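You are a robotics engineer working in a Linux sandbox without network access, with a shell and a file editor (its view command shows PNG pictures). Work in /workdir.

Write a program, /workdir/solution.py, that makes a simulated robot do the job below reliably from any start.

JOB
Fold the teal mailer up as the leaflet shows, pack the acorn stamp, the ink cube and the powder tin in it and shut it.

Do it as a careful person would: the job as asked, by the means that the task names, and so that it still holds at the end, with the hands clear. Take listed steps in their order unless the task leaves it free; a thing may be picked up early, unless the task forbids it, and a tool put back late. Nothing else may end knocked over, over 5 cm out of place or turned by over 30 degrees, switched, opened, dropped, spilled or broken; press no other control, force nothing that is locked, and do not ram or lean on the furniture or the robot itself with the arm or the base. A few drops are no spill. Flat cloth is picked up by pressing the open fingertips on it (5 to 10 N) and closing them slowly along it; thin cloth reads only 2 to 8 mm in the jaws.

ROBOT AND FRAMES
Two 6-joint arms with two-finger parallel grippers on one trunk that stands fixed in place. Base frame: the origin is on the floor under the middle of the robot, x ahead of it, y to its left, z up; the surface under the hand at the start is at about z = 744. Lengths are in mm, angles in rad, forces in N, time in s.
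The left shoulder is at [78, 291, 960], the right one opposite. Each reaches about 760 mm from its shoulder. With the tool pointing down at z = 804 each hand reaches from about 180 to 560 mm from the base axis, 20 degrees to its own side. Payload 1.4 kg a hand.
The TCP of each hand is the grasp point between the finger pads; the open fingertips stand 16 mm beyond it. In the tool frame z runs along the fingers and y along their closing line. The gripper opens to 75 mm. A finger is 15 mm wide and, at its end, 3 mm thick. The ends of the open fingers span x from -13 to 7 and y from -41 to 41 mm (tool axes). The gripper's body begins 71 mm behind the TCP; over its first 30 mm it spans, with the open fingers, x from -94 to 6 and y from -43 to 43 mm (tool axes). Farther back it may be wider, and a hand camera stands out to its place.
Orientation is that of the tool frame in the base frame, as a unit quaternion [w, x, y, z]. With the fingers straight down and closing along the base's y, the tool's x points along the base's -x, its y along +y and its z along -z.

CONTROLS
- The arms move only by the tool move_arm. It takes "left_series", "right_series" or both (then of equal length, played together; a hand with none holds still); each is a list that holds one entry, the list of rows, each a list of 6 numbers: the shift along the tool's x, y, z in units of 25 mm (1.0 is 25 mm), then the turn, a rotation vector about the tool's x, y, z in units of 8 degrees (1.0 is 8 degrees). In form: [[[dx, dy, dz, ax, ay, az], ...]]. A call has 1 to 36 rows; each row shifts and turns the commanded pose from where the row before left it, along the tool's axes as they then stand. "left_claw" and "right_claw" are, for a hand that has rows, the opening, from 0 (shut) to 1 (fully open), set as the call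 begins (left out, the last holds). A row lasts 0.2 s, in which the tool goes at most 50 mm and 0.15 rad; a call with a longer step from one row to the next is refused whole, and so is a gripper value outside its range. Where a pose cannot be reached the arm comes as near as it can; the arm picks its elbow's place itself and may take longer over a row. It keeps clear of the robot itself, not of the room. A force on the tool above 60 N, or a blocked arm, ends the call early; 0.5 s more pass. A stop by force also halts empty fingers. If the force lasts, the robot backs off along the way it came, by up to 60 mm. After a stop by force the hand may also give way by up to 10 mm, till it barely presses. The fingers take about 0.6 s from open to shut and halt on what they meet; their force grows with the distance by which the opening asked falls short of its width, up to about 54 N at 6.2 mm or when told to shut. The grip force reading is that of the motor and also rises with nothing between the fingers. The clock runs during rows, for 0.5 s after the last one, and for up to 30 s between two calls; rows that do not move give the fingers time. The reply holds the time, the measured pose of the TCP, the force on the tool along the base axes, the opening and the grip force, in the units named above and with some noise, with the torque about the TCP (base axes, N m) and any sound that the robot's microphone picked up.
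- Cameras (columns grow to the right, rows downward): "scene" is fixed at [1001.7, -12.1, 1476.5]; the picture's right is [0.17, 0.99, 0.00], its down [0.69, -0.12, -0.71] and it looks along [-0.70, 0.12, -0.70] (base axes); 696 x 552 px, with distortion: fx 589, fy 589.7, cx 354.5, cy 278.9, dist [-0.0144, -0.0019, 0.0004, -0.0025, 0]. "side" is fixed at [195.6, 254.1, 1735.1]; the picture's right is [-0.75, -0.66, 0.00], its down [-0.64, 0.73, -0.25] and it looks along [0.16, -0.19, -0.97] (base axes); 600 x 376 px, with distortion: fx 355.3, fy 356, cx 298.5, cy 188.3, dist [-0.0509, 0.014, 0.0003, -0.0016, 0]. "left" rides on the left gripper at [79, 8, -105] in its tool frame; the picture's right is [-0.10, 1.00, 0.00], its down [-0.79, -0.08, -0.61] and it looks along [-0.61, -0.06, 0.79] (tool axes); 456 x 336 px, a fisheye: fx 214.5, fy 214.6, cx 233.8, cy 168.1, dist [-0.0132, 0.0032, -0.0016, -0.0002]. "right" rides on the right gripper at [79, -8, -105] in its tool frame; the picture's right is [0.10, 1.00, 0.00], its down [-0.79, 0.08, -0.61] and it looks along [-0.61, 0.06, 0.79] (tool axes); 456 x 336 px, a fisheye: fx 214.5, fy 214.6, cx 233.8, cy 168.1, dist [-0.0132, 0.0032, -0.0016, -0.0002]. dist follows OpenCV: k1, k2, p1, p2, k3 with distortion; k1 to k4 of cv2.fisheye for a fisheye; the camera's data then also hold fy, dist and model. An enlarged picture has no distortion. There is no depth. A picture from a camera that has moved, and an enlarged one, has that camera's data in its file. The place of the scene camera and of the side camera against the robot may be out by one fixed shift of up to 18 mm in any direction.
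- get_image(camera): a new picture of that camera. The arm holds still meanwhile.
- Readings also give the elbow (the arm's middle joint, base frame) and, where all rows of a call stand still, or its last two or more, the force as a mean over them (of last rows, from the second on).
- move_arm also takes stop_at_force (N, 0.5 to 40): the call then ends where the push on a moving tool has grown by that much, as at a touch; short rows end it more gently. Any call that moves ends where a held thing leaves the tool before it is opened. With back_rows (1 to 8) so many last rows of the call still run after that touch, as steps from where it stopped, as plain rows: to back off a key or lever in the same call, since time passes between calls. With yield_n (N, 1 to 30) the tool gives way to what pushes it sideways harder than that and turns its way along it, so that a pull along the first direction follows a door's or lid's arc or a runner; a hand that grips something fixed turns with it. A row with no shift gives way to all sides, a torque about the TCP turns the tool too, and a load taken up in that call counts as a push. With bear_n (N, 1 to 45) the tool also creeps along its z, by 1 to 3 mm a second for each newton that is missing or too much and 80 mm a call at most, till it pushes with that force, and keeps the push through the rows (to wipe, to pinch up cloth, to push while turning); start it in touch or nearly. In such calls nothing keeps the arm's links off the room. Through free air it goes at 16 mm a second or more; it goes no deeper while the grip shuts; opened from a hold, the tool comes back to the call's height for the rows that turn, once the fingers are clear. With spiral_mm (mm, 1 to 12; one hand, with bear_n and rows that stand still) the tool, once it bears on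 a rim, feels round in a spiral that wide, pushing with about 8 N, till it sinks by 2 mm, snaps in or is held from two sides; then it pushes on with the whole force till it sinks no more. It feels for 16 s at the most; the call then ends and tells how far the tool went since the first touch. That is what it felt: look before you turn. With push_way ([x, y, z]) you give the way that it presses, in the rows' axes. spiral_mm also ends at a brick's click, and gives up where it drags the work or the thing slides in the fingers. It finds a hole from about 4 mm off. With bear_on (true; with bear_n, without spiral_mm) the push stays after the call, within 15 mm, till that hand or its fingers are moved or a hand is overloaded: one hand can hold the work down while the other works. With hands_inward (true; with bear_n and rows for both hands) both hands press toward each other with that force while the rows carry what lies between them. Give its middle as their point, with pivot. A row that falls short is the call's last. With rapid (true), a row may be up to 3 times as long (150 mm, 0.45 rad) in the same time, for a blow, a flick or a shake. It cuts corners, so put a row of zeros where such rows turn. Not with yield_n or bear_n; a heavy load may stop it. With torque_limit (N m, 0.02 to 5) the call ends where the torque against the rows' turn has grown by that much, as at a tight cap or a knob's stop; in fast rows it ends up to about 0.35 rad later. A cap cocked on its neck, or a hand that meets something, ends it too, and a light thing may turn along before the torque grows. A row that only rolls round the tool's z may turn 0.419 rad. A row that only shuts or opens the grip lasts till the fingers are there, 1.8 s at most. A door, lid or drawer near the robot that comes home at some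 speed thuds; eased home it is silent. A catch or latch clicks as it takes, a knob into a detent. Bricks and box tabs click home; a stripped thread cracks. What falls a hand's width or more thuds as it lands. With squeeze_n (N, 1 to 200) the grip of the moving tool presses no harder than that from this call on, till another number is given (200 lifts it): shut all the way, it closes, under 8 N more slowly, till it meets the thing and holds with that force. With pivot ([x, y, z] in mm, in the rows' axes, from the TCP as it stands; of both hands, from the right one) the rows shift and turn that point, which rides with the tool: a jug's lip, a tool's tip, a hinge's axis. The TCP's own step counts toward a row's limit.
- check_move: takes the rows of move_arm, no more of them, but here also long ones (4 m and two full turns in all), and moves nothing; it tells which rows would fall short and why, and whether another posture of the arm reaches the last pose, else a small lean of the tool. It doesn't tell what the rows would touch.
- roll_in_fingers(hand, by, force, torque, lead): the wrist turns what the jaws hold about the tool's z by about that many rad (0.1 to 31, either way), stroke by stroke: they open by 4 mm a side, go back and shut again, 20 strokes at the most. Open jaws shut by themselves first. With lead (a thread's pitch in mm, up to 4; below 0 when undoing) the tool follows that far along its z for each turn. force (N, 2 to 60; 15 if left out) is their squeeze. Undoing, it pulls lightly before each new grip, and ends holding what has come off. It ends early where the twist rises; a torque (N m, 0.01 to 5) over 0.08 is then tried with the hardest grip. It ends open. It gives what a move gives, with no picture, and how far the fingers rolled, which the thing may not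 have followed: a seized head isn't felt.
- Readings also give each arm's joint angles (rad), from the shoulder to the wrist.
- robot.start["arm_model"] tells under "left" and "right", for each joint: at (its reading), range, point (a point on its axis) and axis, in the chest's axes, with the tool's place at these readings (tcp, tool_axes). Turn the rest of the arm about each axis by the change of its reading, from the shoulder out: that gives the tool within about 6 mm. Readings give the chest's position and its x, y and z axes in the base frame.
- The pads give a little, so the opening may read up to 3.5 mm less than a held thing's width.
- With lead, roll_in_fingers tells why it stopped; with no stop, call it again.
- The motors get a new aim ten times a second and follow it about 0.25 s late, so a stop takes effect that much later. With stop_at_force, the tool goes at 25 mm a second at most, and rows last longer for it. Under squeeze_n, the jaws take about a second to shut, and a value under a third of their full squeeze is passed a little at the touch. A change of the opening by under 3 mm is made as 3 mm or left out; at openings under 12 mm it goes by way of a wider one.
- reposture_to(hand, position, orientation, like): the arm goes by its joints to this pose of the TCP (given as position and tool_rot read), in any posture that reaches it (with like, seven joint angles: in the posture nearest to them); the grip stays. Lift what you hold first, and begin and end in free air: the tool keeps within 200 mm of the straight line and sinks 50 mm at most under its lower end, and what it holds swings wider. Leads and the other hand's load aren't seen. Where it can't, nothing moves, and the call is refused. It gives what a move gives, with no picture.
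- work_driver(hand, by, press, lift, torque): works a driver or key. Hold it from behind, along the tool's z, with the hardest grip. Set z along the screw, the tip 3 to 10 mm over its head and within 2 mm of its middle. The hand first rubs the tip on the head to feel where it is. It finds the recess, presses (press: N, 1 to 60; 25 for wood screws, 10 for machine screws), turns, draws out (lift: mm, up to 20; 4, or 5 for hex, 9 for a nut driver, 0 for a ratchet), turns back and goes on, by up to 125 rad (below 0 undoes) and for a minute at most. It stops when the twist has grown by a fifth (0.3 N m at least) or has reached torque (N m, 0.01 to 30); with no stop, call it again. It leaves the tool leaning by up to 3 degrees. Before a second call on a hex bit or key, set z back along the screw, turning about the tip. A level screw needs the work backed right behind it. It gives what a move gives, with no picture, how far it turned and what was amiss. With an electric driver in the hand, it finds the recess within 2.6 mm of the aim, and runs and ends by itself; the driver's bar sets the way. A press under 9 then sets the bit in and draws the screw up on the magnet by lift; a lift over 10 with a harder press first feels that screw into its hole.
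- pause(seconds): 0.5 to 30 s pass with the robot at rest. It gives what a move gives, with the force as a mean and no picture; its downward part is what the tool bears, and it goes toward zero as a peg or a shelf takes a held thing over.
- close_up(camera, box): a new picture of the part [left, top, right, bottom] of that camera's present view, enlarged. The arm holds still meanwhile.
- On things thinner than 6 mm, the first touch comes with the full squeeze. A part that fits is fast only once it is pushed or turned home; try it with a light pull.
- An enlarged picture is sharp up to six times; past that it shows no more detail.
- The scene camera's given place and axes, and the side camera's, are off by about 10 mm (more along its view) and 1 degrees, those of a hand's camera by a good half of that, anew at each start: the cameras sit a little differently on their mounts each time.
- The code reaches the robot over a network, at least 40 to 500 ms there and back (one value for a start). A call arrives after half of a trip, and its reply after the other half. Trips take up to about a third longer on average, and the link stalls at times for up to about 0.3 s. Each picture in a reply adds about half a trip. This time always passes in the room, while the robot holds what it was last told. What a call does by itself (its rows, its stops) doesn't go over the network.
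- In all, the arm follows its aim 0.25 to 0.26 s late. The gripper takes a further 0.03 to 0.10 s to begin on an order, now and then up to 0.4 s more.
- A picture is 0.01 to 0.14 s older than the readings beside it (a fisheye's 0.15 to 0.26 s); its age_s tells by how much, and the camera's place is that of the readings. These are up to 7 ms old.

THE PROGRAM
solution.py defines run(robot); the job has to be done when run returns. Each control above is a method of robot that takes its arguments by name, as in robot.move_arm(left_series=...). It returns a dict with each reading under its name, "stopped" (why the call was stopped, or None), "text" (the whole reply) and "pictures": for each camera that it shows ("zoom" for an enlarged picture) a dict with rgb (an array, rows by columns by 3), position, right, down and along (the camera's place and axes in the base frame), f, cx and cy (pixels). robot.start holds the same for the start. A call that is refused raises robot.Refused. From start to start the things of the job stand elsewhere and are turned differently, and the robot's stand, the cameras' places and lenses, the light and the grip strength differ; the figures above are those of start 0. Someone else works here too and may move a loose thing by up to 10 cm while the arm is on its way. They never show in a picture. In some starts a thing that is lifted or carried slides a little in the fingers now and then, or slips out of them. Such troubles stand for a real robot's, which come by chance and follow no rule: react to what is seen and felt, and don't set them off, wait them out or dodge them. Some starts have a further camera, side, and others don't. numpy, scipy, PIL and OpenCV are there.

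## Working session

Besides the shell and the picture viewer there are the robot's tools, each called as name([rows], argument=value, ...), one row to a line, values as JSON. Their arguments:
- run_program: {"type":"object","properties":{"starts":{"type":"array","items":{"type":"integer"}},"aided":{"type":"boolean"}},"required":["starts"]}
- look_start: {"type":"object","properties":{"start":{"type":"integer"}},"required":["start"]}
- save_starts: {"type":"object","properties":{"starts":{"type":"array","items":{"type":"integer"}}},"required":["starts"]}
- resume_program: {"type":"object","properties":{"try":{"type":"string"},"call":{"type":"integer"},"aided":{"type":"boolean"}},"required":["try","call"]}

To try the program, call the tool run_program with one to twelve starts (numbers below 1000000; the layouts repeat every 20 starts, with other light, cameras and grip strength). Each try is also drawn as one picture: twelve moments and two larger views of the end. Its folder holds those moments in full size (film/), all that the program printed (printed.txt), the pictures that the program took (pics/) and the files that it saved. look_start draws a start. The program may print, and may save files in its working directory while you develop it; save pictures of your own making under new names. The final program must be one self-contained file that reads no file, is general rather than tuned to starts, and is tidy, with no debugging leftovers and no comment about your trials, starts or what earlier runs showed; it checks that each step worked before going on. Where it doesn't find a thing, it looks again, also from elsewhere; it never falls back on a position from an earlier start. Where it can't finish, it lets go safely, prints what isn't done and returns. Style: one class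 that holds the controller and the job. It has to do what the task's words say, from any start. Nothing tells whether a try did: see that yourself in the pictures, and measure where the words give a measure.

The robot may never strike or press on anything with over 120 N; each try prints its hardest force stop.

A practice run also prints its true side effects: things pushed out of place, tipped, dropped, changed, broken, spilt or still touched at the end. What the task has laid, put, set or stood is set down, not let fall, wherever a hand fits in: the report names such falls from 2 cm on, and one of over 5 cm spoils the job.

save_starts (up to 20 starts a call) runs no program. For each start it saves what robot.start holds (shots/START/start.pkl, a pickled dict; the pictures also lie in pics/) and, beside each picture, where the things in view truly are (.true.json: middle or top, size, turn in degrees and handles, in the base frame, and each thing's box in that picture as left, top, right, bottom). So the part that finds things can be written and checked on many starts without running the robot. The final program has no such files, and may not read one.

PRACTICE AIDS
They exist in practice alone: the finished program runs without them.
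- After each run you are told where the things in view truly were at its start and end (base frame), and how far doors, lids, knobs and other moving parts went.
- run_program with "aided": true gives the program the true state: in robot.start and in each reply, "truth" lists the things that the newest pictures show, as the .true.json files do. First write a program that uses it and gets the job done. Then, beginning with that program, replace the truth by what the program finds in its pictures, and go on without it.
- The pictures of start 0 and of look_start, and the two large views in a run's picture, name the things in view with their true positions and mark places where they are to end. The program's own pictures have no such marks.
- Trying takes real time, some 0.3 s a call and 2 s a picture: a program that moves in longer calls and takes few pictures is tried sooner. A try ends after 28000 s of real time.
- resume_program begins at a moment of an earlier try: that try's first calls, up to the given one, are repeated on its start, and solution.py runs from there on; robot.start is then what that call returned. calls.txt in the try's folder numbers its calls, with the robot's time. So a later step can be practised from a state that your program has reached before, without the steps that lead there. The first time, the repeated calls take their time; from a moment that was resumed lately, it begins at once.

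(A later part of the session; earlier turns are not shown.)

```bash
cd /workdir; sed -n 420,900p dev/sol.py
```

```text
        for side, pixel in zip((-1, 1), seen):
            shape = np.zeros(light.shape, 'u1')
            cv2.fillConvexPoly(shape, self.finger_hull(camera, hand, side, FINGER[:2]), 255, cv2.LINE_AA, 4)
            shape = shape.astype('f4')
            u, v = np.round(pixel).astype(int)
            pattern = cv2.getRectSubPix(cv2.GaussianBlur(shape, (0, 0), 2.5) - shape, (61, 61), (int(u), int(v)))
            match = cv2.getRectSubPix(cv2.filter2D(light, -1, pattern - pattern.mean()), (151, 151), (int(u), int(v)))
            match = cv2.resize(match, None, fx=4, fy=4, interpolation=cv2.INTER_CUBIC)
            pixel += (np.array(cv2.minMaxLoc(match)[3]) + .5) / 4 - 75.5
        to_base = np.kron(np.eye(2), axes)
        spread = vec(8, 8, 8, .01, .01, .01)
        self.mount[hand] += spread * least_squares(
            lambda e: np.r_[2 * (project(shifted(camera, to_base @ (e * spread)), tips) - seen).ravel(), e],
            np.zeros(6)).x - np.r_[ROUNDING, ZERO]

    def develop(self, camera):
        """Adds how teal each pixel is, in all (`teal`) and for its brightness (`share`); NaN on the hands."""
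        rgb = cv2.GaussianBlur(camera['rgb'].astype('f4'), (0, 0), .8)
        hidden = np.zeros(rgb.shape[:2], 'u1')
        for hand in HANDS:
            for side in (-1, 1):
                body = [(z, -94, -self.gap(hand) / 2, 44 - self.gap(hand) / 2) for z in (-70, -200)]
                for sections in (FINGER[:2], FINGER[1:3], FINGER[2:], body):
                    cv2.fillConvexPoly(hidden, self.finger_hull(camera, hand, side, sections), 1, shift=4)
        other = OTHER[camera['name']]
        for middle, radius in zip(self.balls(other, self.joints(other))[0], BULK[:, 4]):
            size = camera['f'] * (radius + 5) / np.linalg.norm(middle - camera['position'])
            cv2.circle(hidden, project(camera, middle).astype(int).tolist(), int(size), 1, -1)
        if camera.get('model') == 'fisheye':
            rows, columns = np.indices(hidden.shape)
            hidden[np.hypot(columns - camera['cx'], rows - camera['cy']) > 1.04 * camera['f']] = 1
        rgb[cv2.dilate(hidden, np.ones((5, 5), 'u1')) > 0] = np.nan
        red, rest = rgb[..., 0] + 1, rgb[..., 1:].mean(2) + 1
        if camera['name'] not in self.table_hue:
            origin = self.frame()[0]
            span = np.arange(-200, 201, 8)
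            colours = sample(rgb, project(camera, grid(origin[0] + 50 + .7 * span, origin[1] + 1.4 * span, origin[2]))) + 1
            hues = colours[..., 0] / colours[..., 1:].mean(2)
            colours = colours[hues > np.nanpercentile(hues, 8) + .25]
            self.table_hue[camera['name']] = np.median(colours / colours[:, :1], 0)
        hue = self.table_hue[camera['name']]
        teal = rest - red * hue[1:].mean()
        return dict(camera, smooth=rgb / hue, teal=teal, share=np.clip(teal / (rest + 4) / .22 - 1, -1, 1))

    def panel_frames(self, folds):
        """Turn and shift that take each flat panel to its place in the base frame."""
        origin, turn = self.frame()
        turns, shifts = {None: turn}, {None: origin}
        for (name, panel), angle in zip(PANELS.items(), np.radians(folds)):
            turns[name] = turns[panel.parent] @ rot(panel.axis * angle)
            shifts[name] = shifts[panel.parent] + (turns[panel.parent] - turns[name]) @ panel.hinge
        return np.array([turns[name] for name in PANELS]), np.array([shifts[name] for name in PANELS])

    def depth(self, frames, eye, points):
        """How far beyond each point the ray to it first meets the mailer."""
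        reach = np.full(len(points), np.inf)
        for number, (turn, shift) in enumerate(zip(*frames)):
            start, rays = (eye - shift) @ turn, unit(points - eye) @ turn
            length = (np.copysign(1.5, start[2]) - start[2]) / (rays[:, 2] + 1e-9)
            u, v = np.clip(2 * (start[:2] + rays[:, :2] * length[:, None]) + 600.5, 0, 1199).astype(int).T
            reach = np.where((self.labels[v, u] == number) & (length > 0), np.minimum(reach, length), reach)
        return reach - np.linalg.norm(points - eye, axis=1)

    def edges(self, camera, folds):
        """The rim points in view: numbers, flat and true places, ways out, and which border on the table."""
        frames, eye = self.panel_frames(folds), camera['position']
        turns, shifts = frames[0][RIM_PANEL], frames[1][RIM_PANEL]
        flat = RIM + 1.5 * Z * np.sign(((eye - shifts) * turns[..., 2]).sum(1))[:, None]
        points, out = np.einsum('nij,nj->ni', turns, flat) + shifts, np.einsum('nij,nj->ni', turns, RIM_OUT)
        slant = abs((unit(points - eye) * turns[..., 2]).sum(1))
        beyond = self.depth(frames, eye, points + 6 * out)
        keep = np.flatnonzero((self.depth(frames, eye, points - out) > -3) & (beyond > 5) & (slant > .17))
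        return keep, flat[keep], points[keep], out[keep], np.isinf(beyond[keep])

    def seek(self, camera, reach, turn):
        """Moves the mailer's place to where its outline best matches the picture, within these bounds."""
        _, _, points, out, outer = self.edges(camera, self.folds)
        origin = self.frame()[0]
        points, out = points[outer][::3] - origin, out[outer][::3]
        steps = np.linspace(-reach, reach, 2 * int(reach // 14) + 5)
        shifts = grid(steps, steps, 0).reshape(-1, 1, 3)
        best = (-np.inf, ZERO, 0)
        for yaw in np.radians(np.linspace(-turn, turn, 2 * int(turn // 5) + 3)):
            inside, outside = (sample(camera['share'], project(camera, origin + shifts + (points + d * out) @ rot(yaw * Z).T))
                               for d in (-10, 10))
            score = np.nansum(inside - outside, 1)
            best = max(best, (score.max(), shifts[score.argmax(), 0], yaw), key=lambda entry: entry[0])
        self.estimate[PLACE] += [*best[1], best[2]]

    def silhouette(self, camera, folds):
        turns, shifts = (part[RIM_PANEL] for part in self.panel_frames(folds))
        pixels = np.round(16 * project(camera, np.einsum('nij,nj->ni', turns, RIM) + shifts)).astype('i4')
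        inside = np.zeros(camera['share'].shape, 'u1')
        for number in NUMBER.values():
            cv2.fillPoly(inside, [pixels[RIM_PANEL == number]], 1, shift=4)
        return inside > 0

    def settle(self, camera):
        """The folds, within their play, whose silhouette matches the picture best."""
        def merit(folds):
            stray = np.square((folds - self.folds) / (self.play + 1e-6)).sum()
            return np.nansum(camera['share'][self.silhouette(camera, folds)]) - 40 * stray

        folds, moves = self.folds, np.diag(self.play)[self.play > 2]
        if self.play[NUMBER['back']] and self.play[NUMBER['lid']]:
            moves = [*moves, 4. * np.array([(name == 'back') - 1.3 * (name == 'lid') for name in PANELS])]
        for span in (3, 1.5, .7):
            for move in moves:
                folds = max((folds + move * part for part in np.linspace(-span, span, 7)), key=merit)
        return folds

    def fit(self, camera, doubt, start, windows):
        """Fits the camera's place and the folds that have play to the edges in the picture.

        Gives the camera's motion, its remaining doubt, the folds, their play and the share of the outline found.
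        """
        free = np.flatnonzero(self.play)
        prior = np.diag(np.r_[np.zeros(6), self.play[free] ** -2])
        prior[:6, :6] = np.linalg.inv(doubt)
        change = np.r_[np.zeros(6), (start - self.folds)[free]]
        nudges = np.r_[[.1] * 3, [1e-3] * 3, [.1] * len(free)]

        def folds(values):
            angles = self.folds.copy()
            angles[free] += values[6:]
            return angles

        def pixels(values, flat):
            turns, shifts = (part[RIM_PANEL[keep]] for part in self.panel_frames(folds(values)))
            return project(shifted(camera, values), np.einsum('nij,nj->ni', turns, flat) + shifts)

        for window in windows:
            keep, flat, _, _, outer = self.edges(shifted(camera, change), folds(change))
            here = pixels(change, flat)
            normals = unit(pixels(change, flat + np.cross(Z, RIM_OUT[keep])) - here)[:, ::-1] * [1, -1]
            normals *= np.sign((normals * (pixels(change, flat + RIM_OUT[keep]) - here)).sum(1))[:, None]
            offsets = np.arange(-window - 1, window + 1.1, .25)
            line = here[:, None] + normals[:, None] * offsets[:, None]
            if window > 4:
                profile = 30 * sample(camera['share'], line)
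            else:
                profile = sample(camera['teal'], line)
            drop = profile[:, :-8] - profile[:, 8:]
            in_view = np.isfinite(drop[:, drop.shape[1] // 2])
            drop = np.nan_to_num(np.where(outer[:, None], drop, abs(drop) * (window <= 4)))
            index = (drop * (1 - .3 * (offsets[4:-4] / window) ** 2 * (window > 4))).argmax(1)
            miss = offsets[4:-4][index]
            found = in_view & (drop.max(1) > (7 if window > 4 else 4.5)) & (abs(miss) < window)
            slope = np.column_stack([((pixels(change + n, flat) - here) * normals).sum(1) / n.sum()
                                     for n in np.diag(nudges)])
            noise, step = max(.5, window / 5), 0 * change
            for softness in (4, 2, 1, 1):
                weight = found * np.where(outer, .12, .04) / (noise ** 2 + ((miss - slope @ step) / softness) ** 2)
                sureness = prior + slope.T @ (weight[:, None] * slope)
                step = np.linalg.solve(sureness, slope.T @ (weight * miss) - prior @ change)
            change = change + step
        good = found & (abs(miss) < 1.6)
        self.debug = (here, in_view, outer, good)
        left_over, play = np.linalg.inv(sureness), 0 * self.play
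        play[free] = np.minimum(self.play[free], np.hypot(np.sqrt(left_over.diagonal()[6:]), 3))
        return change[:6], left_over[:6, :6], folds(change), play, good[outer].sum() / (in_view[outer].sum() + 5)

    def loosen(self, shift):
        """Allows for the mailer having slid by about so much."""
        self.doubt[PLACE, PLACE] += np.diag([shift, shift, 0, shift / 150]) ** 2

    def look(self, hand, slid=2, search=False):
        """Updates the mailer's place, its folds and the arm's errors; says whether the picture fitted."""
        camera, read = self.develop(self.picture(hand)), self.chain(hand, self.joints(hand))
        before, results = (self.estimate, self.doubt), []
        for reach in (0, 35, 120) if search else (0,):
            self.estimate, self.doubt = before[0].copy(), before[1].copy()
            self.loosen(slid + reach / 3)
            if reach:
                self.seek(camera, reach, reach / 3)
            lever = np.zeros((6, len(self.estimate)))
            lever[:, PLACE] = -carry(camera['position'] - self.frame()[0])[:, [0, 1, 2, 5]]
            lever[:, ERRORS[hand]] = carry(camera['position'] - read[0]) @ self.error_basis(hand, *read)
            doubt = lever @ self.doubt @ lever.T + np.diag([.7] * 3 + [.004] * 3) ** 2
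            windows = (24, 18, 13, 9, 6, 4, 3, 3)[0 if search else 2:]
            motion, left_over, folds, play, share = self.fit(camera, doubt, self.settle(camera), windows)
            gain = self.doubt @ lever.T @ np.linalg.inv(doubt)
            results.append((share, self.estimate + gain @ motion,
                            self.doubt - gain @ (doubt - left_over) @ gain.T, folds, play))
            if share > .75:
                break
        best = max(results, key=lambda result: result[0])
        self.estimate, self.doubt, self.folds, self.play = best[1:] if best[0] > .5 else (*before, self.folds, self.play)
        return best[0] > .5

    def fold(self, name):
        return self.folds[NUMBER[name]]

    def expect(self, angles, play=6):
        """Notes at what angles these folds should now stand, give or take `play`."""
        for name, angle in angles.items():
            self.folds[NUMBER[name]], self.play[NUMBER[name]] = angle, play

    def inspect(self, hand, slid=4, views=None):
        """Looks at the mailer from above, and from elsewhere if that picture doesn't fit."""
        k = SIDE[hand]
        for x, y, z in views or ((130, -20, 150), (170, 20, 170), (110, -50, 200)):
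            self.to(hand, leaning(-20 * k, 10, -Y), (k * x, y, z))
            if self.look(hand, slid, search=True):
                return
        raise Trouble("the mailer doesn't look as it should")

    def check(self, name, least, most):
        if not least <= self.fold(name) <= most:
            raise Trouble(f'the {name} panel stands at {self.fold(name):.0f} degrees')

    def calibrate(self, hand):
        """Learns an arm's errors by looking at the mailer with the wrist in various postures."""
        k = SIDE[hand]
        self.claw[hand] = 1.
        for number, (x, y, z, to_x, to_y, camera) in enumerate((
                (-20, 60, 130, 10, 10, -X), (-20, 130, 80, 15, 45, -X), (-20, 130, 80, 20, -10, -X),
                (-70, 45, 80, 15, 0, -k * Y), (30, 60, 70, 5, 35, -k * Y))):
            place = self.frame()[0]
            point = vec(np.clip(place[0], 340, 420) + x, place[1] - k * y, place[2] + z)
            self.go(hand, Aim(point, leaning(to_x, k * to_y, camera), TIP, ZERO))
            if number == 0:
                self.find_mount(hand)
            self.look(hand, slid=1, search=True)

    def find_mailer(self):
        self.park(RIGHT)
        for x, y in ((390, 170), (340, 90), (430, 250)):
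            self.go(LEFT, Aim(vec(x, y, 920), leaning(-10, 0, -X), TIP, ZERO), claw=1)
            self.estimate[PLACE][:2] = 380, 170
            self.seek(self.develop(self.picture(LEFT)), 200, 180)
            if self.look(LEFT, slid=20, search=True):
                break
        else:
            raise Trouble("the mailer isn't in view")
        self.calibrate(LEFT)
        self.park(LEFT)
        self.calibrate(RIGHT)

    # ---- Making room

    def chart(self, cameras):
        """Maps how far each spot of the table is from any sharp edge but the mailer's own."""
        origin, turn = self.frame()
        spots = grid(*CHART, origin[2] - 1.5)
        u, v = np.moveaxis(np.clip(2 * (spots - origin) @ turn[:, :2] + 600, 0, 1199).astype(int), 2, 0)
        rooms = []
        for camera in cameras:
            light = (70 * np.log1p(cv2.GaussianBlur(camera['rgb'].astype('f4'), (0, 0), 1.3) / 15)).astype('u1')
            seen = distance(np.isnan(camera['share'])) > 14
            edge = (cv2.Canny(light, 13, 22, L2gradient=True) > 0) & seen
            edge &= distance(self.silhouette(camera, self.folds)) > 4
            edge, seen = (sample(mask.astype('f4'), project(camera, spots)) > .2 for mask in (edge, seen))
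            edge &= distance(self.labels[v, u] < 255) > 4
            _, parts, sizes, _ = cv2.connectedComponentsWithStats((distance(edge) < 2).astype('u1'))
            edge &= sizes[parts, 2:4].max(2) > 16
            seen &= np.linalg.norm(spots - camera['position'], axis=2) < 620
            rooms.append(np.where(seen, 2 * distance(edge), np.inf))
        self.room = np.take_along_axis(np.sort(rooms, 0), np.isfinite(rooms).sum(0)[None] // 2, 0)[0]

    def clearance(self, places, outline):
        """The room round an outline at each of these places (x, y, yaw in degrees)."""
        x, y, yaw = places.T[..., None]
        x, y = (x + outline[:, 0] * cos(yaw) - outline[:, 1] * sin(yaw),
                y + outline[:, 0] * sin(yaw) + outline[:, 1] * cos(yaw))
        return self.room[tuple(np.clip((value - span[0]) / 2, 0, len(span) - 1).astype(int)
                               for value, span in zip((x, y), CHART))].min(1)

    def place(self):
        x, y, _, yaw = self.estimate[PLACE]
        return vec(x, y, (np.degrees(yaw) + 270) % 360 - 270)

    def best_place(self, outline, wish, spread):
        """The place nearest to `wish` that has room for this outline, and a free way there."""
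        places = np.stack(np.meshgrid(np.arange(260, 470, 5.), np.arange(40, 280, 10.), np.arange(-112, -58, 4.)), -1)
        places = np.vstack([self.place(), places.reshape(-1, 3)])
        cost = np.square((places - wish) / spread).sum(1)
        cost += np.interp(self.clearance(places, outline), [2, 4, 10, 22], [200, 6, 1.5, 0])
        for part in (.35, .7):
            cost += 20 * (self.clearance(places[0] + part * (places - places[0]), outline) < 2)
        return places[cost.argmin()]

    def survey(self):
        cameras = []
        for hand, places in ((RIGHT, (-70,)), (LEFT, (120, 320))):
            self.park(OTHER[hand])
            for y in places:
                for x, lean in ((350, -22), (440, 18)):
                    self.go(hand, Aim(vec(x, y, self.frame()[0][2] + 170), leaning(lean, 0, -X), TIP, ZERO), claw=0)
                    cameras.append(self.develop(self.picture(hand)))
        self.chart(cameras)

    def haul(self, hands, goal):
        """Slides the mailer over the table to a place, by the hands that pinch it or press on it."""
        origin, way = self.frame()[0], goal - self.place()
        shift, turn = way * (1, 1, 0), np.radians(way) * Z
        parts = np.linspace(0, 1, 3 + int(np.linalg.norm(way * (1, 1, 2)) / 12))
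        aims = {}
        for hand in hands:
            aim = self.aims[hand]
            points = [origin + shift * t + rot(turn * t) @ (aim.point - origin) for t in parts]
            drags = -.4 * aim.force[2] * unit(np.gradient(points, axis=0))
            aims[hand] = [Aim(point, rot(turn * t * (len(hands) == 1)) @ aim.axes, aim.tip, aim.force + drag)
                          for t, point, drag in zip(parts, points, drags)]
            aims[hand].append(aims[hand][-1]._replace(force=aim.force))
        self.move(aims, 15)
        self.estimate[PLACE] += [*shift, turn[2]]
        self.loosen(5)

    def reaching(self, hand, point):
        """Tool axes, in the base frame, with which a hand gets to a point on the table with ease."""
        way = (point - self.arms[hand]['point'][0]) * (1, 1, 0)
        lean = np.interp(np.linalg.norm(way), [380, 630], [0, 42])
        return facing(unit(way) * sin(lean) - Z * cos(lean), -way)

    def lay_out(self):
        """Slides the flat mailer under two fingertips to where both hands can work on it."""
        self.survey()
        goal = self.best_place(np.vstack([RIM, (-30, -128, 0)]), vec(385, 130, -86), vec(30, 60, 12))
        for _ in range(4):
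            if np.linalg.norm((goal - self.place()) / (6, 12, 3)) < 1.5:
                return
            origin, turn = self.frame()
            aims = {}
            for hand, k in SIDE.items():
                spots = np.array([(k * x, y, 2) for x, y in ((115, -83), (125, 0), (115, 83), (70, 160))])
                ends = origin + spots @ turn.T, goal + spots @ rot(np.radians(goal[2]) * Z).T
                point = ends[0][np.linalg.norm(np.array(ends)[..., :2] - (370, 110 - 180 * k), axis=2).max(0).argmin()]
                aims[hand] = Aim(point, self.reaching(hand, point), TIP, ZERO)
            above = {hand: [aim._replace(point=aim.point + 50 * Z)] for hand, aim in aims.items()}
            self.move(above, claws={LEFT: 0, RIGHT: 0})
            self.move({hand: [aim, aim._replace(force=-8 * Z)] for hand, aim in aims.items()}, 10)
            self.haul(HANDS, goal)
            self.move({hand: [aim._replace(force=ZERO), aim._replace(point=aim.point + 70 * Z, force=ZERO)]
                       for hand, aim in self.aims.items()})
            self.park(RIGHT)
            self.inspect(LEFT)
        if np.linalg.norm((goal - self.place()) / (6, 12, 3)) > 4:
            raise Trouble("the mailer doesn't slide into place")

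    # ---- Ways to handle card

    def hold(self, hand, x, y, force, axes):
        """Presses the mailer on the table with the shut fingertips."""
        self.to(hand, axes, (x, y, 90), claw=0)
        self.look(hand)
        point = vec(x, y, 1.5 + abs(axes[2]) @ (6.7, 2.5, 0))
        self.to(hand, axes, point + 12 * Z)
        self.go(hand, *[self.aim(point, axes, -force * part * Z) for part in (0, .3, .6, 1)], step=10)

    def hold_floor(self, hand):
        k = SIDE[hand]
        if not self.aims[hand].force.any():
            self.hold(hand, 25 * k, 0, 33, leaning(-35 * k, 8, k * X))

    def unhold(self, hand, height=85):
        self.shift(hand, ZERO, step=12)
        self.shift(hand, height * Z)

    def lever_up(self, hand, hinge, way, radius, angle, camera, tilt=8, push=8, lift=2, press=4):
        """Sets a fingertip against the cut edge of a flat panel and swings the panel up by that edge."""
        axes = leaning(*tilt * way[:2], camera)
        at = partial(self.aim, axes=axes, tip=pad(axes, way, .7))
        edge = hinge - radius * way - Z
        self.go(hand, at(edge - 11 * way + 45 * Z), claw=.7)
        self.look(hand)
        self.go(hand, at(edge - 11 * way + 8 * Z))
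        self.go(hand, at(edge - 11 * way), at(edge - 9 * way, force=-press * Z),
                at(edge, force=7 * way - press * Z), at(edge, force=push * way - 2 * Z), step=5)
        arc = [at(hinge - Z - radius * inward, force=push * inward + lift * onward)
               for inward, onward in (swung(way, t) for t in np.arange(2, angle + 1, 2))]
        for part in filter(None, (arc[:8], arc[8:])):
            self.go(hand, *part, step=8)
            reached = self.tip(hand) - hinge
            if np.linalg.norm(reached) < radius - 8:
                break
        self.go(hand, at(hinge + unit(reached) * (radius + 12)), step=15)
        return np.linalg.norm(reached) > radius - 8

    def sweep(self, hand, axes, tip, hinge, way, radius, start, end, deep=0, push=0, **options):
        """Follows a panel's edge round its hinge, with the fingers `deep` past the edge."""
        fingers, aims = unit(way * (axes[:, 2] @ way) + Z * axes[2, 2]), []
        for t in np.linspace(start, end, int(abs(start - end) / 8) + 2):
            inward, onward = swung(way, t)
            point = hinge - radius * inward + deep * (fingers if fingers @ onward < 0 else inward) - 1.5 * onward
            aims.append(self.aim(point, axes, push * (onward + max(0, cos(t)) * inward), tip))
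        self.go(hand, *aims, step=15, **options)

    def bear_down(self, hand, aims):
        """Presses on from aim to aim, each time waiting till the card has given way."""
        for aim in aims:
            for _ in range(6):
                self.go(hand, aim, aim, step=5)
                if np.linalg.norm(self.readings[hand + '_force']) < 42:
                    break
            else:
                return

    # ---- Front and back walls

    def raise_front(self):
        """Lifts floor and front wall about the back crease, pinches the wall, and lays the floor down again."""
        self.park(LEFT)
        self.hold(RIGHT, 35, 100, 30, leaning(-45, -8, X + .6 * Y))
        hinge, radius = vec(-30, 54, 0), 165.5
        for tilt, push in ((3, 7), (7, 7), (0, 6), (5, 10)):
            if self.lever_up(LEFT, hinge, Y, radius, 66, -X, tilt, push):
                break
        else:
            raise Trouble("the front edge doesn't come up")
        axes = leaning(0, 10, -X)
        follow = partial(self.sweep, LEFT, axes, pad(axes, Y, .7), hinge, Y)
        follow(radius + 16, 66, 55)
        self.expect({'floor': 34}, 10)
        self.expect({'front': 0}, 4)
        self.look(LEFT)
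        follow(radius + 20, 55, self.fold('floor') - 10)
        follow(radius, self.fold('floor'), 70, 24, 2)

        def wall(floor, slope):
            point = hinge - 108 * swung(Y, floor)[0] - 31 * swung(Y, slope)[0]
            return self.aim(point, leaning(0, 90 - slope, -X))

        self.go(LEFT, *[wall(68, 76)] * 4, claw=0)
        if not 1 < self.gap(LEFT) < 5:
            raise Trouble("the front wall isn't between the fingers")
        self.go(LEFT, *[wall(floor, 84) for floor in (60, 50, 38)], step=15)
        self.unhold(RIGHT, 30)
        self.shift(RIGHT, vec(170, -50, 100))
        self.go(LEFT, *[wall(floor, 88) for floor in (28, 18, 9, 0)],
                *[wall(0, slope) for slope in (100, 110, 120, 105, 90)], step=15)
        self.haul([LEFT], self.best_place(RIM.clip((-230, -56, 0), (230, 195, 0)), vec(378, 130, -84), vec(15, 50, 8)))
        self.expect({'floor': 0}, 0)
        self.expect({'front': 90, 'back': 34, 'lid': 0})
        self.inspect(RIGHT)
        self.hold(RIGHT, 135, 0, 40, leaning(-36, 8, -Y))
        self.go(LEFT, wall(0, 78), wall(0, 65), step=15)
        self.grip(LEFT, .5)
        self.expect({'front': 60})
        self.shift(LEFT, vec(0, -22, 48))

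    def crease_front(self):
        """Bends the front wall flat onto the floor, so that it springs back to upright."""
        axes, hinge = leaning(22, 10, -X), vec(-25, -54, 0)
        tip = pad(axes, Y, .5)

        def over(angle, force=0):
            push = 4 * sin(angle) * Y - force * Z if force else ZERO
            return self.aim(hinge + 3 * Z - 51 * swung(Y, angle)[0], axes, push, tip)

        self.to(LEFT, axes, (-25, -105, 75), tip=tip, claw=.5)
        self.look(LEFT)
        self.to(LEFT, axes, (-25, -105, 25), tip=tip)
        self.sweep(LEFT, axes, tip, hinge, Y, 57.5, 50, 115, 13, 4)
        self.go(LEFT, over(122, 2), over(134, 4), step=6)
        self.bear_down(LEFT, [over(angle, force) for angle, force in np.linspace((140, 10), (168, 36), 9)])
        self.go(LEFT, over(140), over(110), over(80), step=12)
        self.to(LEFT, axes, (-25, -70, 100), tip=tip)
        self.expect({'front': 91, 'left front ear': -31, 'right front ear': -31})

    def raise_back(self):
        """Takes the lid by its wing and cranks the back wall over, with the lid kept upright."""
        axes, hinge = leaning(15, 0, X), vec(-100, 54, 0)
        tip = pad(axes, -Y, .8)
        self.to(LEFT, leaning(15, 10, -Y), (-110, 0, 160))
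        self.look(LEFT)
        start = self.fold('back') - 3
        behind = hinge - 151 * swung(-Y, start)[0] + vec(-7, 22, -18)
        self.to(LEFT, axes, (-107, 110, behind[2] + 65), behind + 60 * Z, behind, tip=tip, claw=.8)
        self.sweep(LEFT, axes, tip, hinge, -Y, 151, start, 80, 20, 2)

        def crank(wall, lid, press=0, push=0):
            inward, onward = swung(-Y, wall)
            return self.aim(hinge - 58 * inward - 25 * swung(-Y, lid)[0], leaning(15, lid - 90, X),
                            push * onward - press * Z, TIP + 43 * vec(-sin(15), 0, cos(15)))

        self.go(LEFT, *[crank(83, 83, 0, 4)] * 4, claw=0)
        if not 1 < self.gap(LEFT) < 5:
            raise Trouble("the lid's wing isn't between the fingers")
        self.go(LEFT, crank(100, 98, 0, 4), crank(115, 110, 0, 5), crank(130, 115, 0, 7), step=8)
        self.bear_down(LEFT, [crank(*values, 9) for values in np.linspace((140, 111, 2), (167, 90, 24), 8)])
```

```bash
cd /workdir; sed -n 900,1330p dev/sol.py
```

```text
        self.bear_down(LEFT, [crank(*values, 9) for values in np.linspace((140, 111, 2), (167, 90, 24), 8)])
        self.go(LEFT, crank(150, 90, 0, 6), crank(130, 85, 0, 4), crank(110, 80, 0, 2), crank(100, 78), step=8)
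        self.grip(LEFT, .6)
        self.shift(LEFT, vec(-70, 0, 30), vec(-100, -50, 30))
        self.expect({'back': 88, 'lid': -30, 'left back ear': -31, 'right back ear': -31})
        self.unhold(RIGHT)

    def fold_ears(self, hand):
        """Bends the two ears of one side far in, so that they spring back to a right angle."""
        k = SIDE[hand]
        if self.aims[hand].force.any():
            self.unhold(hand)
        self.inspect(hand)
        self.to(hand, leaning(-25 * k, 0, -Y), (200 * k, -20, 110), claw=0)
        self.hold_floor(OTHER[hand])

        def push(j, angle, clear=4, axes=None):
            along, onward = vec(k * cos(angle), -j * sin(angle), 0), vec(-k * sin(angle), -j * cos(angle), 0)
            point = vec(92.4 * k, 55 * j, np.interp(angle, [-10, 105, 166], [12, 30, 24]) + 2 * (clear > 6))
            point += (37 * along if angle > 0 else 50 * along - 13 * k * X) - clear * onward
            if axes is None:
                axes = leaning(-36 * k, np.interp(angle, [50, 120], [0, 18] if j > 0 else [10, 0]), k * X)
            return self.aim(point, axes, 2 * onward)

        low = leaning(-60 * k, 0, -Y)
        self.to(hand, low, (190 * k, 90, 60))
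        self.look(hand)
        self.to(hand, low, (160 * k, 115, 20))
        self.go(hand, push(1, -40, 30, low), *[push(1, t, 7, low) for t in np.linspace(-40, 85, 10)], step=12)
        self.to(hand, low, (135 * k, 70, 24), (175 * k, 70, 60), (175 * k, 60, 80))
        self.expect({hand + ' back ear': 40, 'back': 86})
        for j, start, name in ((1, 15, 'back'), (-1, -40, 'front')):
            steep = leaning(-36 * k, 0, k * X)
            self.to(hand, steep, (165 * k, 60 * j, 70))
            self.look(hand)
            self.to(hand, steep, (152 * k, (70 - start) * j, 25))
            self.go(hand, push(j, start, 20), *[push(j, t) for t in np.linspace(start, 166, 20)], step=12)
            self.go(hand, *[push(j, t) for t in (140, 110, 80, 55)], step=15)
            self.to(hand, steep, (150 * k, 10 * j, 40), (160 * k, 0, 70))
            self.expect({f'{hand} {name} ear': 85, name: 80})

    def square_walls(self):
        """Nudges the front and back walls upright, so that the side walls pass over the ears."""
        axes = leaning(36, 0, -X)
        self.to(LEFT, axes, (-170, -60, 45), (-130, -90, 45), (-75, -90, 42))
        self.to(LEFT, axes, (-75, -52, 42), step=12)
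        self.to(LEFT, axes, (-75, -80, 42), (-150, -80, 60), (-200, 0, 80))
        self.expect({'front': 89})
        axes = leaning(68, 0, -Y)
        self.to(LEFT, axes, (-190, 80, 60))
        self.look(LEFT)
        self.to(LEFT, axes, (-150, 88, 28), (-78, 88, 28))
        self.to(LEFT, axes, (-78, 50, 28), step=12)
        self.to(LEFT, axes, (-78, 80, 28), (-150, 85, 28), (-190, 60, 80))
        self.expect({'back': 88})

    # ---- Side walls

    def raise_side(self, hand):
        """Lifts the inner wall, pinches it, and sets the creases above and below the outer wall."""
        k = SIDE[hand]
        way, hinge = -k * X, vec(154 * k, -6, 0)
        if self.aims[hand].force.any():
            self.unhold(hand)
        self.to(hand, leaning(0, 0, -Y), (230 * k, -6, 90))
        self.hold_floor(OTHER[hand])
        for tilt, push in ((3, 7), (7, 7), (0, 6), (5, 10)):
            if self.lever_up(hand, hinge, way, 64, 56, -Y, tilt, push, 1.6):
                break
        else:
            raise Trouble("the side's edge doesn't come up")
        axes = leaning(-25 * k, 12, -Y)
        follow = partial(self.sweep, hand, axes, pad(axes, way, .6), hinge, way)
        follow(82, 56, 20, 15, claw=.6)
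        follow(64, 24, 62, 22, 1.6)

        def wall(outer, inner, push=0):
            inward = swung(way, outer)[0]
            point = vec(95.7 * k, -8, 0) - 58.3 * inward - 42 * swung(way, inner)[0]
            return self.aim(point, leaning(k * (inner - 90), 15, -Y), push * inward)

        self.go(hand, *[wall(3, 65)] * 4, claw=0)
        if not 1 < self.gap(hand) < 5:
            raise Trouble("the inner wall isn't between the fingers")
        self.go(hand, wall(3, 70, 6), wall(3, 90, 8), wall(3, 112, 8), step=10)
        self.go(hand, wall(30, 112, 3), wall(55, 112), wall(80, 112), step=10)
        self.go(hand, wall(40, 90), step=10)
        self.grip(hand, .5)
        self.shift(hand, vec(0, -10, 40))

    def crease_side(self, hand):
        """Bends the wall's top and its foot further, so that the side stands like a tent."""
        k = SIDE[hand]

        def at(x, z, inward=0, down=0):
            return self.aim((k * x, -8, z), leaning(-10 * k, 20, -Y), vec(-k * inward, 0, -down))

        self.go(hand, at(200, 100), at(190, 60), claw=0)
        self.go(hand, at(150, 58, 2), at(135, 55, 4, 3), at(128, 40, 4, 6), at(130, 25, 5, 8), at(132, 16, 7, 9), step=8)
        self.go(hand, at(130, 30), at(130, 60), at(160, 75), step=8)
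        axes = leaning(-45 * k, 20, -Y)
        self.to(hand, axes, (190 * k, -8, 60), (180 * k, -8, 12))
        follow = partial(self.sweep, hand, axes, TIP, vec(95.7 * k, -8, 0), -k * X, 60)
        follow(20, 92, 14, 2)
        follow(92, 35, 14)
        self.to(hand, axes, (190 * k, -8, 30))

    def roll_side(self, hand):
        """Gathers the tent between the fingers, squeezes its foot and strokes it down till its tabs click."""
        k, clicks = SIDE[hand], self.clicks
        axes = leaning(-45 * k, 22, -Y)
        self.to(hand, axes, (230 * k, -10, 120), (215 * k, -10, 28), tip=pad(axes, -k * X, .75), claw=.75)
        for tilt, claw, x, z in ((45, .75, 128, 28), (40, .72, 113, 37), (35, .7, 98, 40), (20, .65, 98, 35),
                                 (10, .56, 98, 30), (3, .42, 98, 28), (0, .34, 98, 22), (0, .38, 98, 14)):
            axes = leaning(-tilt * k, 15, -Y)
            self.to(hand, axes, (x * k, -5, z), tip=pad(axes, -k * X, claw), step=8, claw=claw)
        for z in (15, 30, 15, 30):
            if self.claw[hand] < .3:
                self.to(hand, axes, (92.4 * k, -5, z))
            self.to(hand, axes, *[(92.4 * k, -5, z)] * 3, claw=0)
            self.grip(hand, 0, squeeze_n=10)
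            self.go(hand, self.aim((92.4 * k, -5, 5), axes, -22 * Z), step=5)
            self.to(hand, axes, (92.4 * k, -5, 8), claw=.18, squeeze_n=200)
            if self.clicks > clicks:
                break
        self.to(hand, axes, (92.4 * k, -5, 12), claw=.35)
        self.to(hand, axes, (92.4 * k, -15, 80), (200 * k, -15, 100))
        if self.clicks == clicks:
            raise Trouble("the tabs didn't click")
        self.expect({hand + ' outer': 90, hand + ' top': 88, hand + ' inner': 92, 'front': 90, 'back': 89,
                     hand + ' front ear': 90, hand + ' back ear': 90}, 0)

    # ---- Packing

    def find_block(self, camera, name, xs, ys, ground):
        """Finds the stamp or the ink cube by its colour, as what its silhouettes at top and foot have in common."""
        red, green, blue = np.moveaxis(np.log(camera['smooth'] + 4), 2, 0)
        size, coloured = BLOCKS[name]
        mask = True
        for z in (size[2] - coloured, size[2]):
            pixels = project(camera, grid(xs, ys, ground + z))
            redness = sample(red - green, pixels)
            shape = (redness > .3 if name == CUBE else sample(red - blue, pixels) > .27).astype('u1')
            for contour in cv2.findContours(shape, cv2.RETR_LIST, cv2.CHAIN_APPROX_SIMPLE)[0]:
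                if max(cv2.minAreaRect(contour)[1]) < 70:
                    cv2.fillConvexPoly(shape, cv2.convexHull(contour), 1)
            mask = mask & (shape > 0)
        count, parts = cv2.connectedComponents((distance(distance(~mask) > 6) <= 6).astype('u1'))
        for part in (parts == number for number in range(1, count)):
            middle, sides, angle = cv2.minAreaRect(np.argwhere(part))
            misfit = abs(np.sort(sides)[::-1] - size[:2]).sum() + 60 * max(0, 1 - part.sum() / (np.prod(sides) + 1))
            if ((redness[part] > .5).mean() > .22) == (name == CUBE):
                yield Thing(1.1 - misfit / 30, vec(xs[0] + middle[0], ys[0] + middle[1], ground), angle, sides)

    def find_tin(self, camera, xs, ys, ground):
        """Finds the tin by its round top, which is lighter and creamier than what is round it."""
        red, _, blue = np.moveaxis(np.log(sample(camera['smooth'], project(camera, grid(xs, ys, ground + 18))) + 4), 2, 0)
        cream = cv2.blur(np.nan_to_num(red - blue), (5, 5))
        pale = cv2.blur((abs(cream - .2) < .2).astype('f4'), (27, 27)) > .75
        light = red + 2.5 * cream.clip(0, .2)
        for radius in (17.5, 19, 20.5, 22):
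            inside, outside = (np.array([np.roll(light, (round(r * cos(t)), round(r * sin(t))), (0, 1))
                                         for t in range(0, 360, 15)]) for r in (radius - 3, radius + 3))
            score = cv2.blur(pale * np.sort(np.nan_to_num(inside - outside), 0)[2:12].mean(0), (3, 3))
            i, j = np.unravel_index(score.argmax(), score.shape)
            yield Thing(score[i, j], vec(xs[i], ys[j], ground), None, (44, 44))

    def find_thing(self, camera, name, around, reach):
        """The best match for a thing within `reach` of a point, or None."""
        xs, ys = (np.arange(-reach, reach + 1.) + value for value in around[:2])
        ground = self.frame()[0][2] + 5
        found = self.find_tin(camera, xs, ys, ground) if name == TIN else self.find_block(camera, name, xs, ys, ground)
        return max((thing for thing in found if thing.match > .2), key=lambda thing: thing.match, default=None)

    def spot(self, names):
        """Looks over the table for these things, from as many places as it takes."""
        found = {}
        for x, y, lean in ((450, -190, 10), (370, -120, -12), (500, -290, 25), (500, -80, 25), (360, -330, -12)):
            self.go(RIGHT, Aim(vec(x, y, self.frame()[0][2] + 150), leaning(lean, 0, -X), TIP, ZERO), claw=1)
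            camera = self.develop(self.picture(RIGHT))
            for name in names:
                thing = self.find_thing(camera, name, (x + 10, y), 260)
                if thing and (name not in found or thing.match > found[name].match):
                    found[name] = thing
            if all(name in found and found[name].match > .6 for name in names):
                break
        self.things.update(found)
        for name in set(names) - set(found):
            raise Trouble(f"the {name} isn't in view")

    def strain(self, hand, aim):
        """By how many mm and degrees the hand would miss an aim, and how near it would come to the mailer."""
        before = self.posture[hand], self.wound[hand]
        self.posture[hand] = self.arms[hand]['at']
        self.solve(hand, aim)
        q, (self.posture[hand], self.wound[hand]) = self.posture[hand], before
        tcp, axes = self.corrected(hand, *self.chain(hand, q))
        turns, shifts = (part[RIM_PANEL] for part in self.panel_frames(self.folds))
        gaps = np.linalg.norm(np.einsum('nij,nj->ni', turns, RIM) + shifts - self.balls(hand, q)[0][:, None], axis=2)
        return (np.linalg.norm(tcp + axes @ aim.tip - aim.point) + np.degrees(np.linalg.norm(rotvec(axes @ aim.axes.T)))
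                + max(0, (BULK[:, 4:] + 35 - gaps).max()))

    def best_grasp(self, name, lean):
        """How to take a thing across two opposite sides at about this lean: the aim, the lean and the width."""
        thing, grasps = self.things[name], []
        outward = thing.foot - self.arms[RIGHT]['point'][0]
        easy = np.degrees(np.arctan2(outward[1], outward[0]))
        ways = easy + vec(0, 35, -35, 70, -70) if thing.angle is None else thing.angle + vec(0, 90, 180, 270)
        for number, way in enumerate(ways):
            ahead, width = vec(cos(way), sin(way), 0), thing.sides[1 - number % 2]
            tips = thing.foot + np.outer((-1, 1), np.cross(Z, ahead)) * (width / 2 + 12)
            crowding = sum(max(0, 30 - np.linalg.norm(tip - other.foot))
                           for tip in tips for other in self.things.values() if other is not thing)
            for tilt in lean + vec(0, 8, -10, 16, -20) if cos(way - easy) > -.2 else ():
                aim = Aim(thing.foot + 2 * ahead + (7 * sin(tilt) - 1) * Z,
                          facing(ahead * sin(tilt) - Z * cos(tilt), -ahead), TIP, ZERO)
                cost = self.strain(RIGHT, aim) + crowding + abs(tilt - lean) / 4 - 3 * cos(way - easy)
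                grasps.append((cost, aim, tilt, width))
        return min(grasps, key=lambda grasp: grasp[0])[1:]

    def pick(self, name, lean):
        """Takes a thing up, once a look from just above shows it where it was thought to be. Gives the lean."""
        for _ in range(5):
            thought, aim = self.things[name], self.best_grasp(name, lean)[0]
            self.go(RIGHT, aim._replace(point=aim.point + 52 * Z), claw=1)
            seen = self.find_thing(self.develop(self.picture(RIGHT)), name, thought.foot, 150)
            if seen is None:
                self.spot([name])
                continue
            self.things[name] = seen
            if np.linalg.norm(seen.foot - thought.foot) < 15:
                break
        aim, lean, width = self.best_grasp(name, lean)
        self.go(RIGHT, aim._replace(point=aim.point + 40 * Z), claw=min(1, (width + 20) / 75))
        self.go(RIGHT, aim, step=10)
        self.grip(RIGHT, 0, squeeze_n=18)
        if abs(self.gap(RIGHT) - width + 2) > 10:
            raise Trouble(f"the {name} isn't between the fingers")
        self.shift(RIGHT, 42 * Z, step=15)
        return lean

    def pack(self, name):
        """Sets a thing down in the box: the cube in the middle, the farther of the others on the left."""
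        if name not in self.things:
            self.spot([name])
        x = self.slots[name]
        lean = self.pick(name, 26 - x / 10)
        del self.things[name]
        axes, width = leaning(-np.clip(lean, 15, 37 - x / 5), 0, X), self.gap(RIGHT)
        self.to(RIGHT, axes, (175, -10, 50), (140, 0, 78), (x + 10, 0, 78), step=20)
        if width < 12 or self.gap(RIGHT) < 12:
            raise Trouble(f'the {name} slipped out')
        if not self.look(RIGHT, search=True):
            self.inspect(RIGHT)
        self.to(RIGHT, axes, (x, 1, 76))
        self.to(RIGHT, axes, (x, 1, 25), (x, 1, 12), (x, 1, 5), step=12)
        if self.gap(RIGHT) < 12:
            raise Trouble(f'the {name} slipped out')
        self.grip(RIGHT, (self.gap(RIGHT) + 7) / 75, squeeze_n=200)
        self.to(RIGHT, axes, (x + 5, 1, 85), step=15)
        self.to(RIGHT, axes, (175, -10, 100))

    def ready_box(self):
        """Draws the box toward the things, as far as there is room, and finds them."""
        self.unhold(LEFT)
        self.park(LEFT)
        self.inspect(RIGHT)
        goal = self.best_place(RIM.clip((-98, -56, 0), (98, 195, 0)) * (1.5, 1, 1), vec(382, 110, -84), vec(15, 40, 8))
        if np.linalg.norm((goal - self.place()) / (15, 35, 8)) > 1:
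            self.take_wall()
            self.haul([RIGHT], goal)
            self.leave_wall()
        self.spot(THINGS)
        near, far = sorted((STAMP, TIN), key=lambda name: np.linalg.norm(self.things[name].foot - self.arms[RIGHT]['point'][0]))
        self.slots = {far: -48, CUBE: -1, near: 46}

    # ---- The lid

    def take_wall(self):
        """Pinches the right side wall with the right hand."""
        axes = leaning(0, 28, -Y)
        self.to(RIGHT, axes, (92.4, -45, 100), claw=.5)
        self.look(RIGHT)
        self.to(RIGHT, axes, (92.4, -12, 28), claw=.3)
        self.grip(RIGHT, 0)
        if not 6 < self.gap(RIGHT) < 13:
            raise Trouble("the side wall isn't between the fingers")

    def leave_wall(self):
        self.shift(RIGHT, ZERO, step=12)
        self.grip(RIGHT, .3)
        self.shift(RIGHT, vec(0, -40, 62), vec(100, -33, 72))

    def on_lid(self, opening, x, up, inward):
        """A point `up` from the lid's hinge and `inward` of its face, with the lid open by so many degrees."""
        down, outward = swung(Y, opening)
        return vec(x, 54, 58) - up * down - inward * outward

    def lid_pinch(self, *force):
        return self.aim(self.on_lid(90, -68, 66, 0), leaning(20, 0, X), vec(*force))

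    def lid_clamp(self, opening, claw=0, x=54, inward=0, force=ZERO):
        axes = facing(swung(Y, opening)[0] * cos(75) - X * sin(75), X)
        return self.aim(self.on_lid(opening, x, 55, inward - 37.5 * claw), axes, force)

    def raise_lid(self):
        """Hooks the lid by its left wing, brings it upright and pinches it."""
        self.inspect(RIGHT)
        self.take_wall()
        self.go(RIGHT, self.aims[RIGHT]._replace(force=-25 * Z), step=8)
        self.inspect(LEFT)
        axes, start = leaning(20, 0, X), 180 - self.fold('back') - self.fold('lid')

        def hook(opening, x, behind=0, push=0):
            return self.aim(self.on_lid(opening, x, 90, 0) + vec(0, behind, -20), axes,
                            -push * swung(Y, opening)[1], pad(axes, -Y, .8))

        self.to(LEFT, axes, (-200, 20, 130), claw=.8)
        self.go(LEFT, hook(start, -165, 28), hook(start, -102, 28))
        self.go(LEFT, *[hook(opening, -102, 0, 2) for opening in np.linspace(start - 5, 90, 4)], step=10)
        self.go(LEFT, hook(90, -68, 0, 2), step=10)
        self.go(LEFT, *[self.lid_pinch(0, -2, 0)] * 4, claw=0)
        if not 1 < self.gap(LEFT) < 5:
            raise Trouble("the lid isn't between the fingers")
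        self.go(LEFT, self.lid_pinch(0, -2, -22), step=8)
        self.expect({'lid': 0})
        self.leave_wall()

    def fold_right_wing(self):
        """Sweeps the wing round and clamps it flat on the lid; that hand then holds the lid."""
        def sweep(angle, claw, ahead=8, radius=31, push=6):
            return self.lid_clamp(90, claw, 84.4 + radius * cos(angle) - ahead * sin(angle),
                                  radius * sin(angle) + ahead * cos(angle), -push * vec(sin(angle), cos(angle), 0))

        self.go(RIGHT, sweep(0, .8, -20, 100, 0), claw=.8)
        self.look(RIGHT)
        self.go(RIGHT, sweep(0, .8, -20, 34, 0))
        for angle, claw in ((0, .8), (20, .8), (45, .8), (70, .8), (90, .8), (120, .8), (145, .6)):
            self.move({RIGHT: [sweep(angle, claw)], LEFT: [self.lid_pinch(2 * sin(angle), 3 * cos(angle) - 2.5, -22)]},
                      10, {RIGHT: claw})
        for claw in (.3, 0, 0):
            self.go(RIGHT, self.lid_clamp(90, claw, inward=30 * claw), claw=claw)
        if not 4 < self.gap(RIGHT) < 14:
            raise Trouble("the wing isn't clamped on the lid")
        self.move({RIGHT: [self.lid_clamp(90, force=vec(0, -4, -18))], LEFT: [self.lid_pinch(0, 0, 0)]}, 10)
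        self.expect({'right wing': 175})
        self.grip(LEFT, .5)
        self.shift(LEFT, vec(-107, 0, 16))

    def fold_left_wing(self):
        """Pushes the wing in, and lowers the lid till the side wall keeps it there."""
        def push(opening, angle, ahead=5, radius=36):
            down, outward = swung(Y, opening)
            along, onward = -X * cos(angle) - outward * sin(angle), X * sin(angle) - outward * cos(angle)
            return self.aim(self.on_lid(opening, -84.4, 58, 0) + radius * along + ahead * onward,
                            facing(down + X, -X), 6 * onward * (ahead > 0))

        self.go(LEFT, push(90, 0, -25, 100), claw=0)
        self.look(LEFT)
        self.go(LEFT, push(90, 0, -25))
        self.go(LEFT, *[push(90, angle) for angle in np.linspace(15, 95, 7)], step=10)
        for opening, press in ((75, 14), (62, 10), (50, 8)):
            force = -2 * swung(Y, opening)[1] - press * Z
            self.move({LEFT: [push(opening, 95)], RIGHT: [self.lid_clamp(opening, force=force)]}, 10)
        self.expect({'lid': 38, 'left wing': 85})
        self.shift(LEFT, vec(-54, 15, 15))
        self.to(LEFT, leaning(20, 0, -X), (-140, -5, 130), (-140, -5, 200))

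    def tuck_in(self):
        """Bends the tuck flap down with one finger, and lowers the lid by that corner till the flap is inside."""
        def bend(angle, lean=0, behind=3, push=5):
            axes, (back, outward) = leaning(20, lean, -X), swung(Y, 52 - angle)
            return self.aim(self.on_lid(52, -25, 105, 0) - 40 * back + behind * outward, axes, -push * outward,
                            pad(axes, Y, 1))

        def corner(opening, lean):
            return self.aim(self.on_lid(opening, -25, 105, 0) + 32 * vec(0, sin(lean), -cos(lean)),
                            leaning(20, lean, -X), -4 * Z)

        self.look(LEFT)
        self.go(LEFT, bend(0, -10, 25, 0), claw=1)
        for angle in (20, 45, 70, 95):
            force = 4 * cos(angle) * swung(Y, 50)[1] - 6 * Z
            self.move({LEFT: [bend(angle)], RIGHT: [self.lid_clamp(50, force=force)]}, 10)
        for claw, lean in ((.8, 6), (.7, 10), (.6, 12)):
            self.go(LEFT, corner(52, lean), claw=claw, step=8)
        self.go(RIGHT, self.lid_clamp(52))
        self.grip(RIGHT, .3)
        self.go(RIGHT, self.lid_clamp(52, x=135), step=12)
        self.go(RIGHT, self.lid_clamp(70, x=195))
        for opening, lean in ((42, 21), (34, 28), (28, 32), (23, 34)):
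            self.go(LEFT, corner(opening, lean), step=8)

    def press_lid(self):
        axes = leaning(-50, 8, X)
        self.to(RIGHT, axes, (150, -20, 115), (60, -20, 110), claw=0)
        self.to(RIGHT, axes, (60, -20, 90), step=10)
        self.shift(LEFT, vec(0, -5, 14), step=5, claw=.66)
        self.shift(LEFT, vec(-20, -24, 48), vec(-130, -20, 70))
        self.go(RIGHT, self.aim((60, -25, 66), axes), self.aim((60, -25, 64), axes, -12 * Z), step=6)
        self.unhold(RIGHT, 40)
        self.to(RIGHT, leaning(-20, 8, X), (0, -40, 95))
        self.go(RIGHT, self.aim((0, -42, 64), leaning(-20, 8, X)), self.aim((0, -42, 61), leaning(-20, 8, X), -15 * Z), step=6)
        self.unhold(RIGHT)

    def steps(self):
        yield 'find the mailer', self.find_mailer
        yield 'lay the mailer out', self.lay_out
        yield 'raise the front wall', self.raise_front
        yield 'crease the front wall', self.crease_front
        yield 'raise the back wall', self.raise_back
        for hand in (RIGHT, LEFT):
            yield f'fold the {hand} ears', partial(self.fold_ears, hand)
        yield 'square the walls', self.square_walls
        for hand in HANDS:
            yield f'raise the {hand} side', partial(self.raise_side, hand)
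            yield f'crease the {hand} side', partial(self.crease_side, hand)
            yield f'roll the {hand} side', partial(self.roll_side, hand)
        yield 'find the things', self.ready_box
        for name in THINGS:
            yield f'pack the {name}', partial(self.pack, name)
        yield 'raise the lid', self.raise_lid
        yield 'fold the right wing', self.fold_right_wing
        yield 'fold the left wing', self.fold_left_wing
        yield 'tuck the flap in', self.tuck_in
        yield 'press the lid shut', self.press_lid
```

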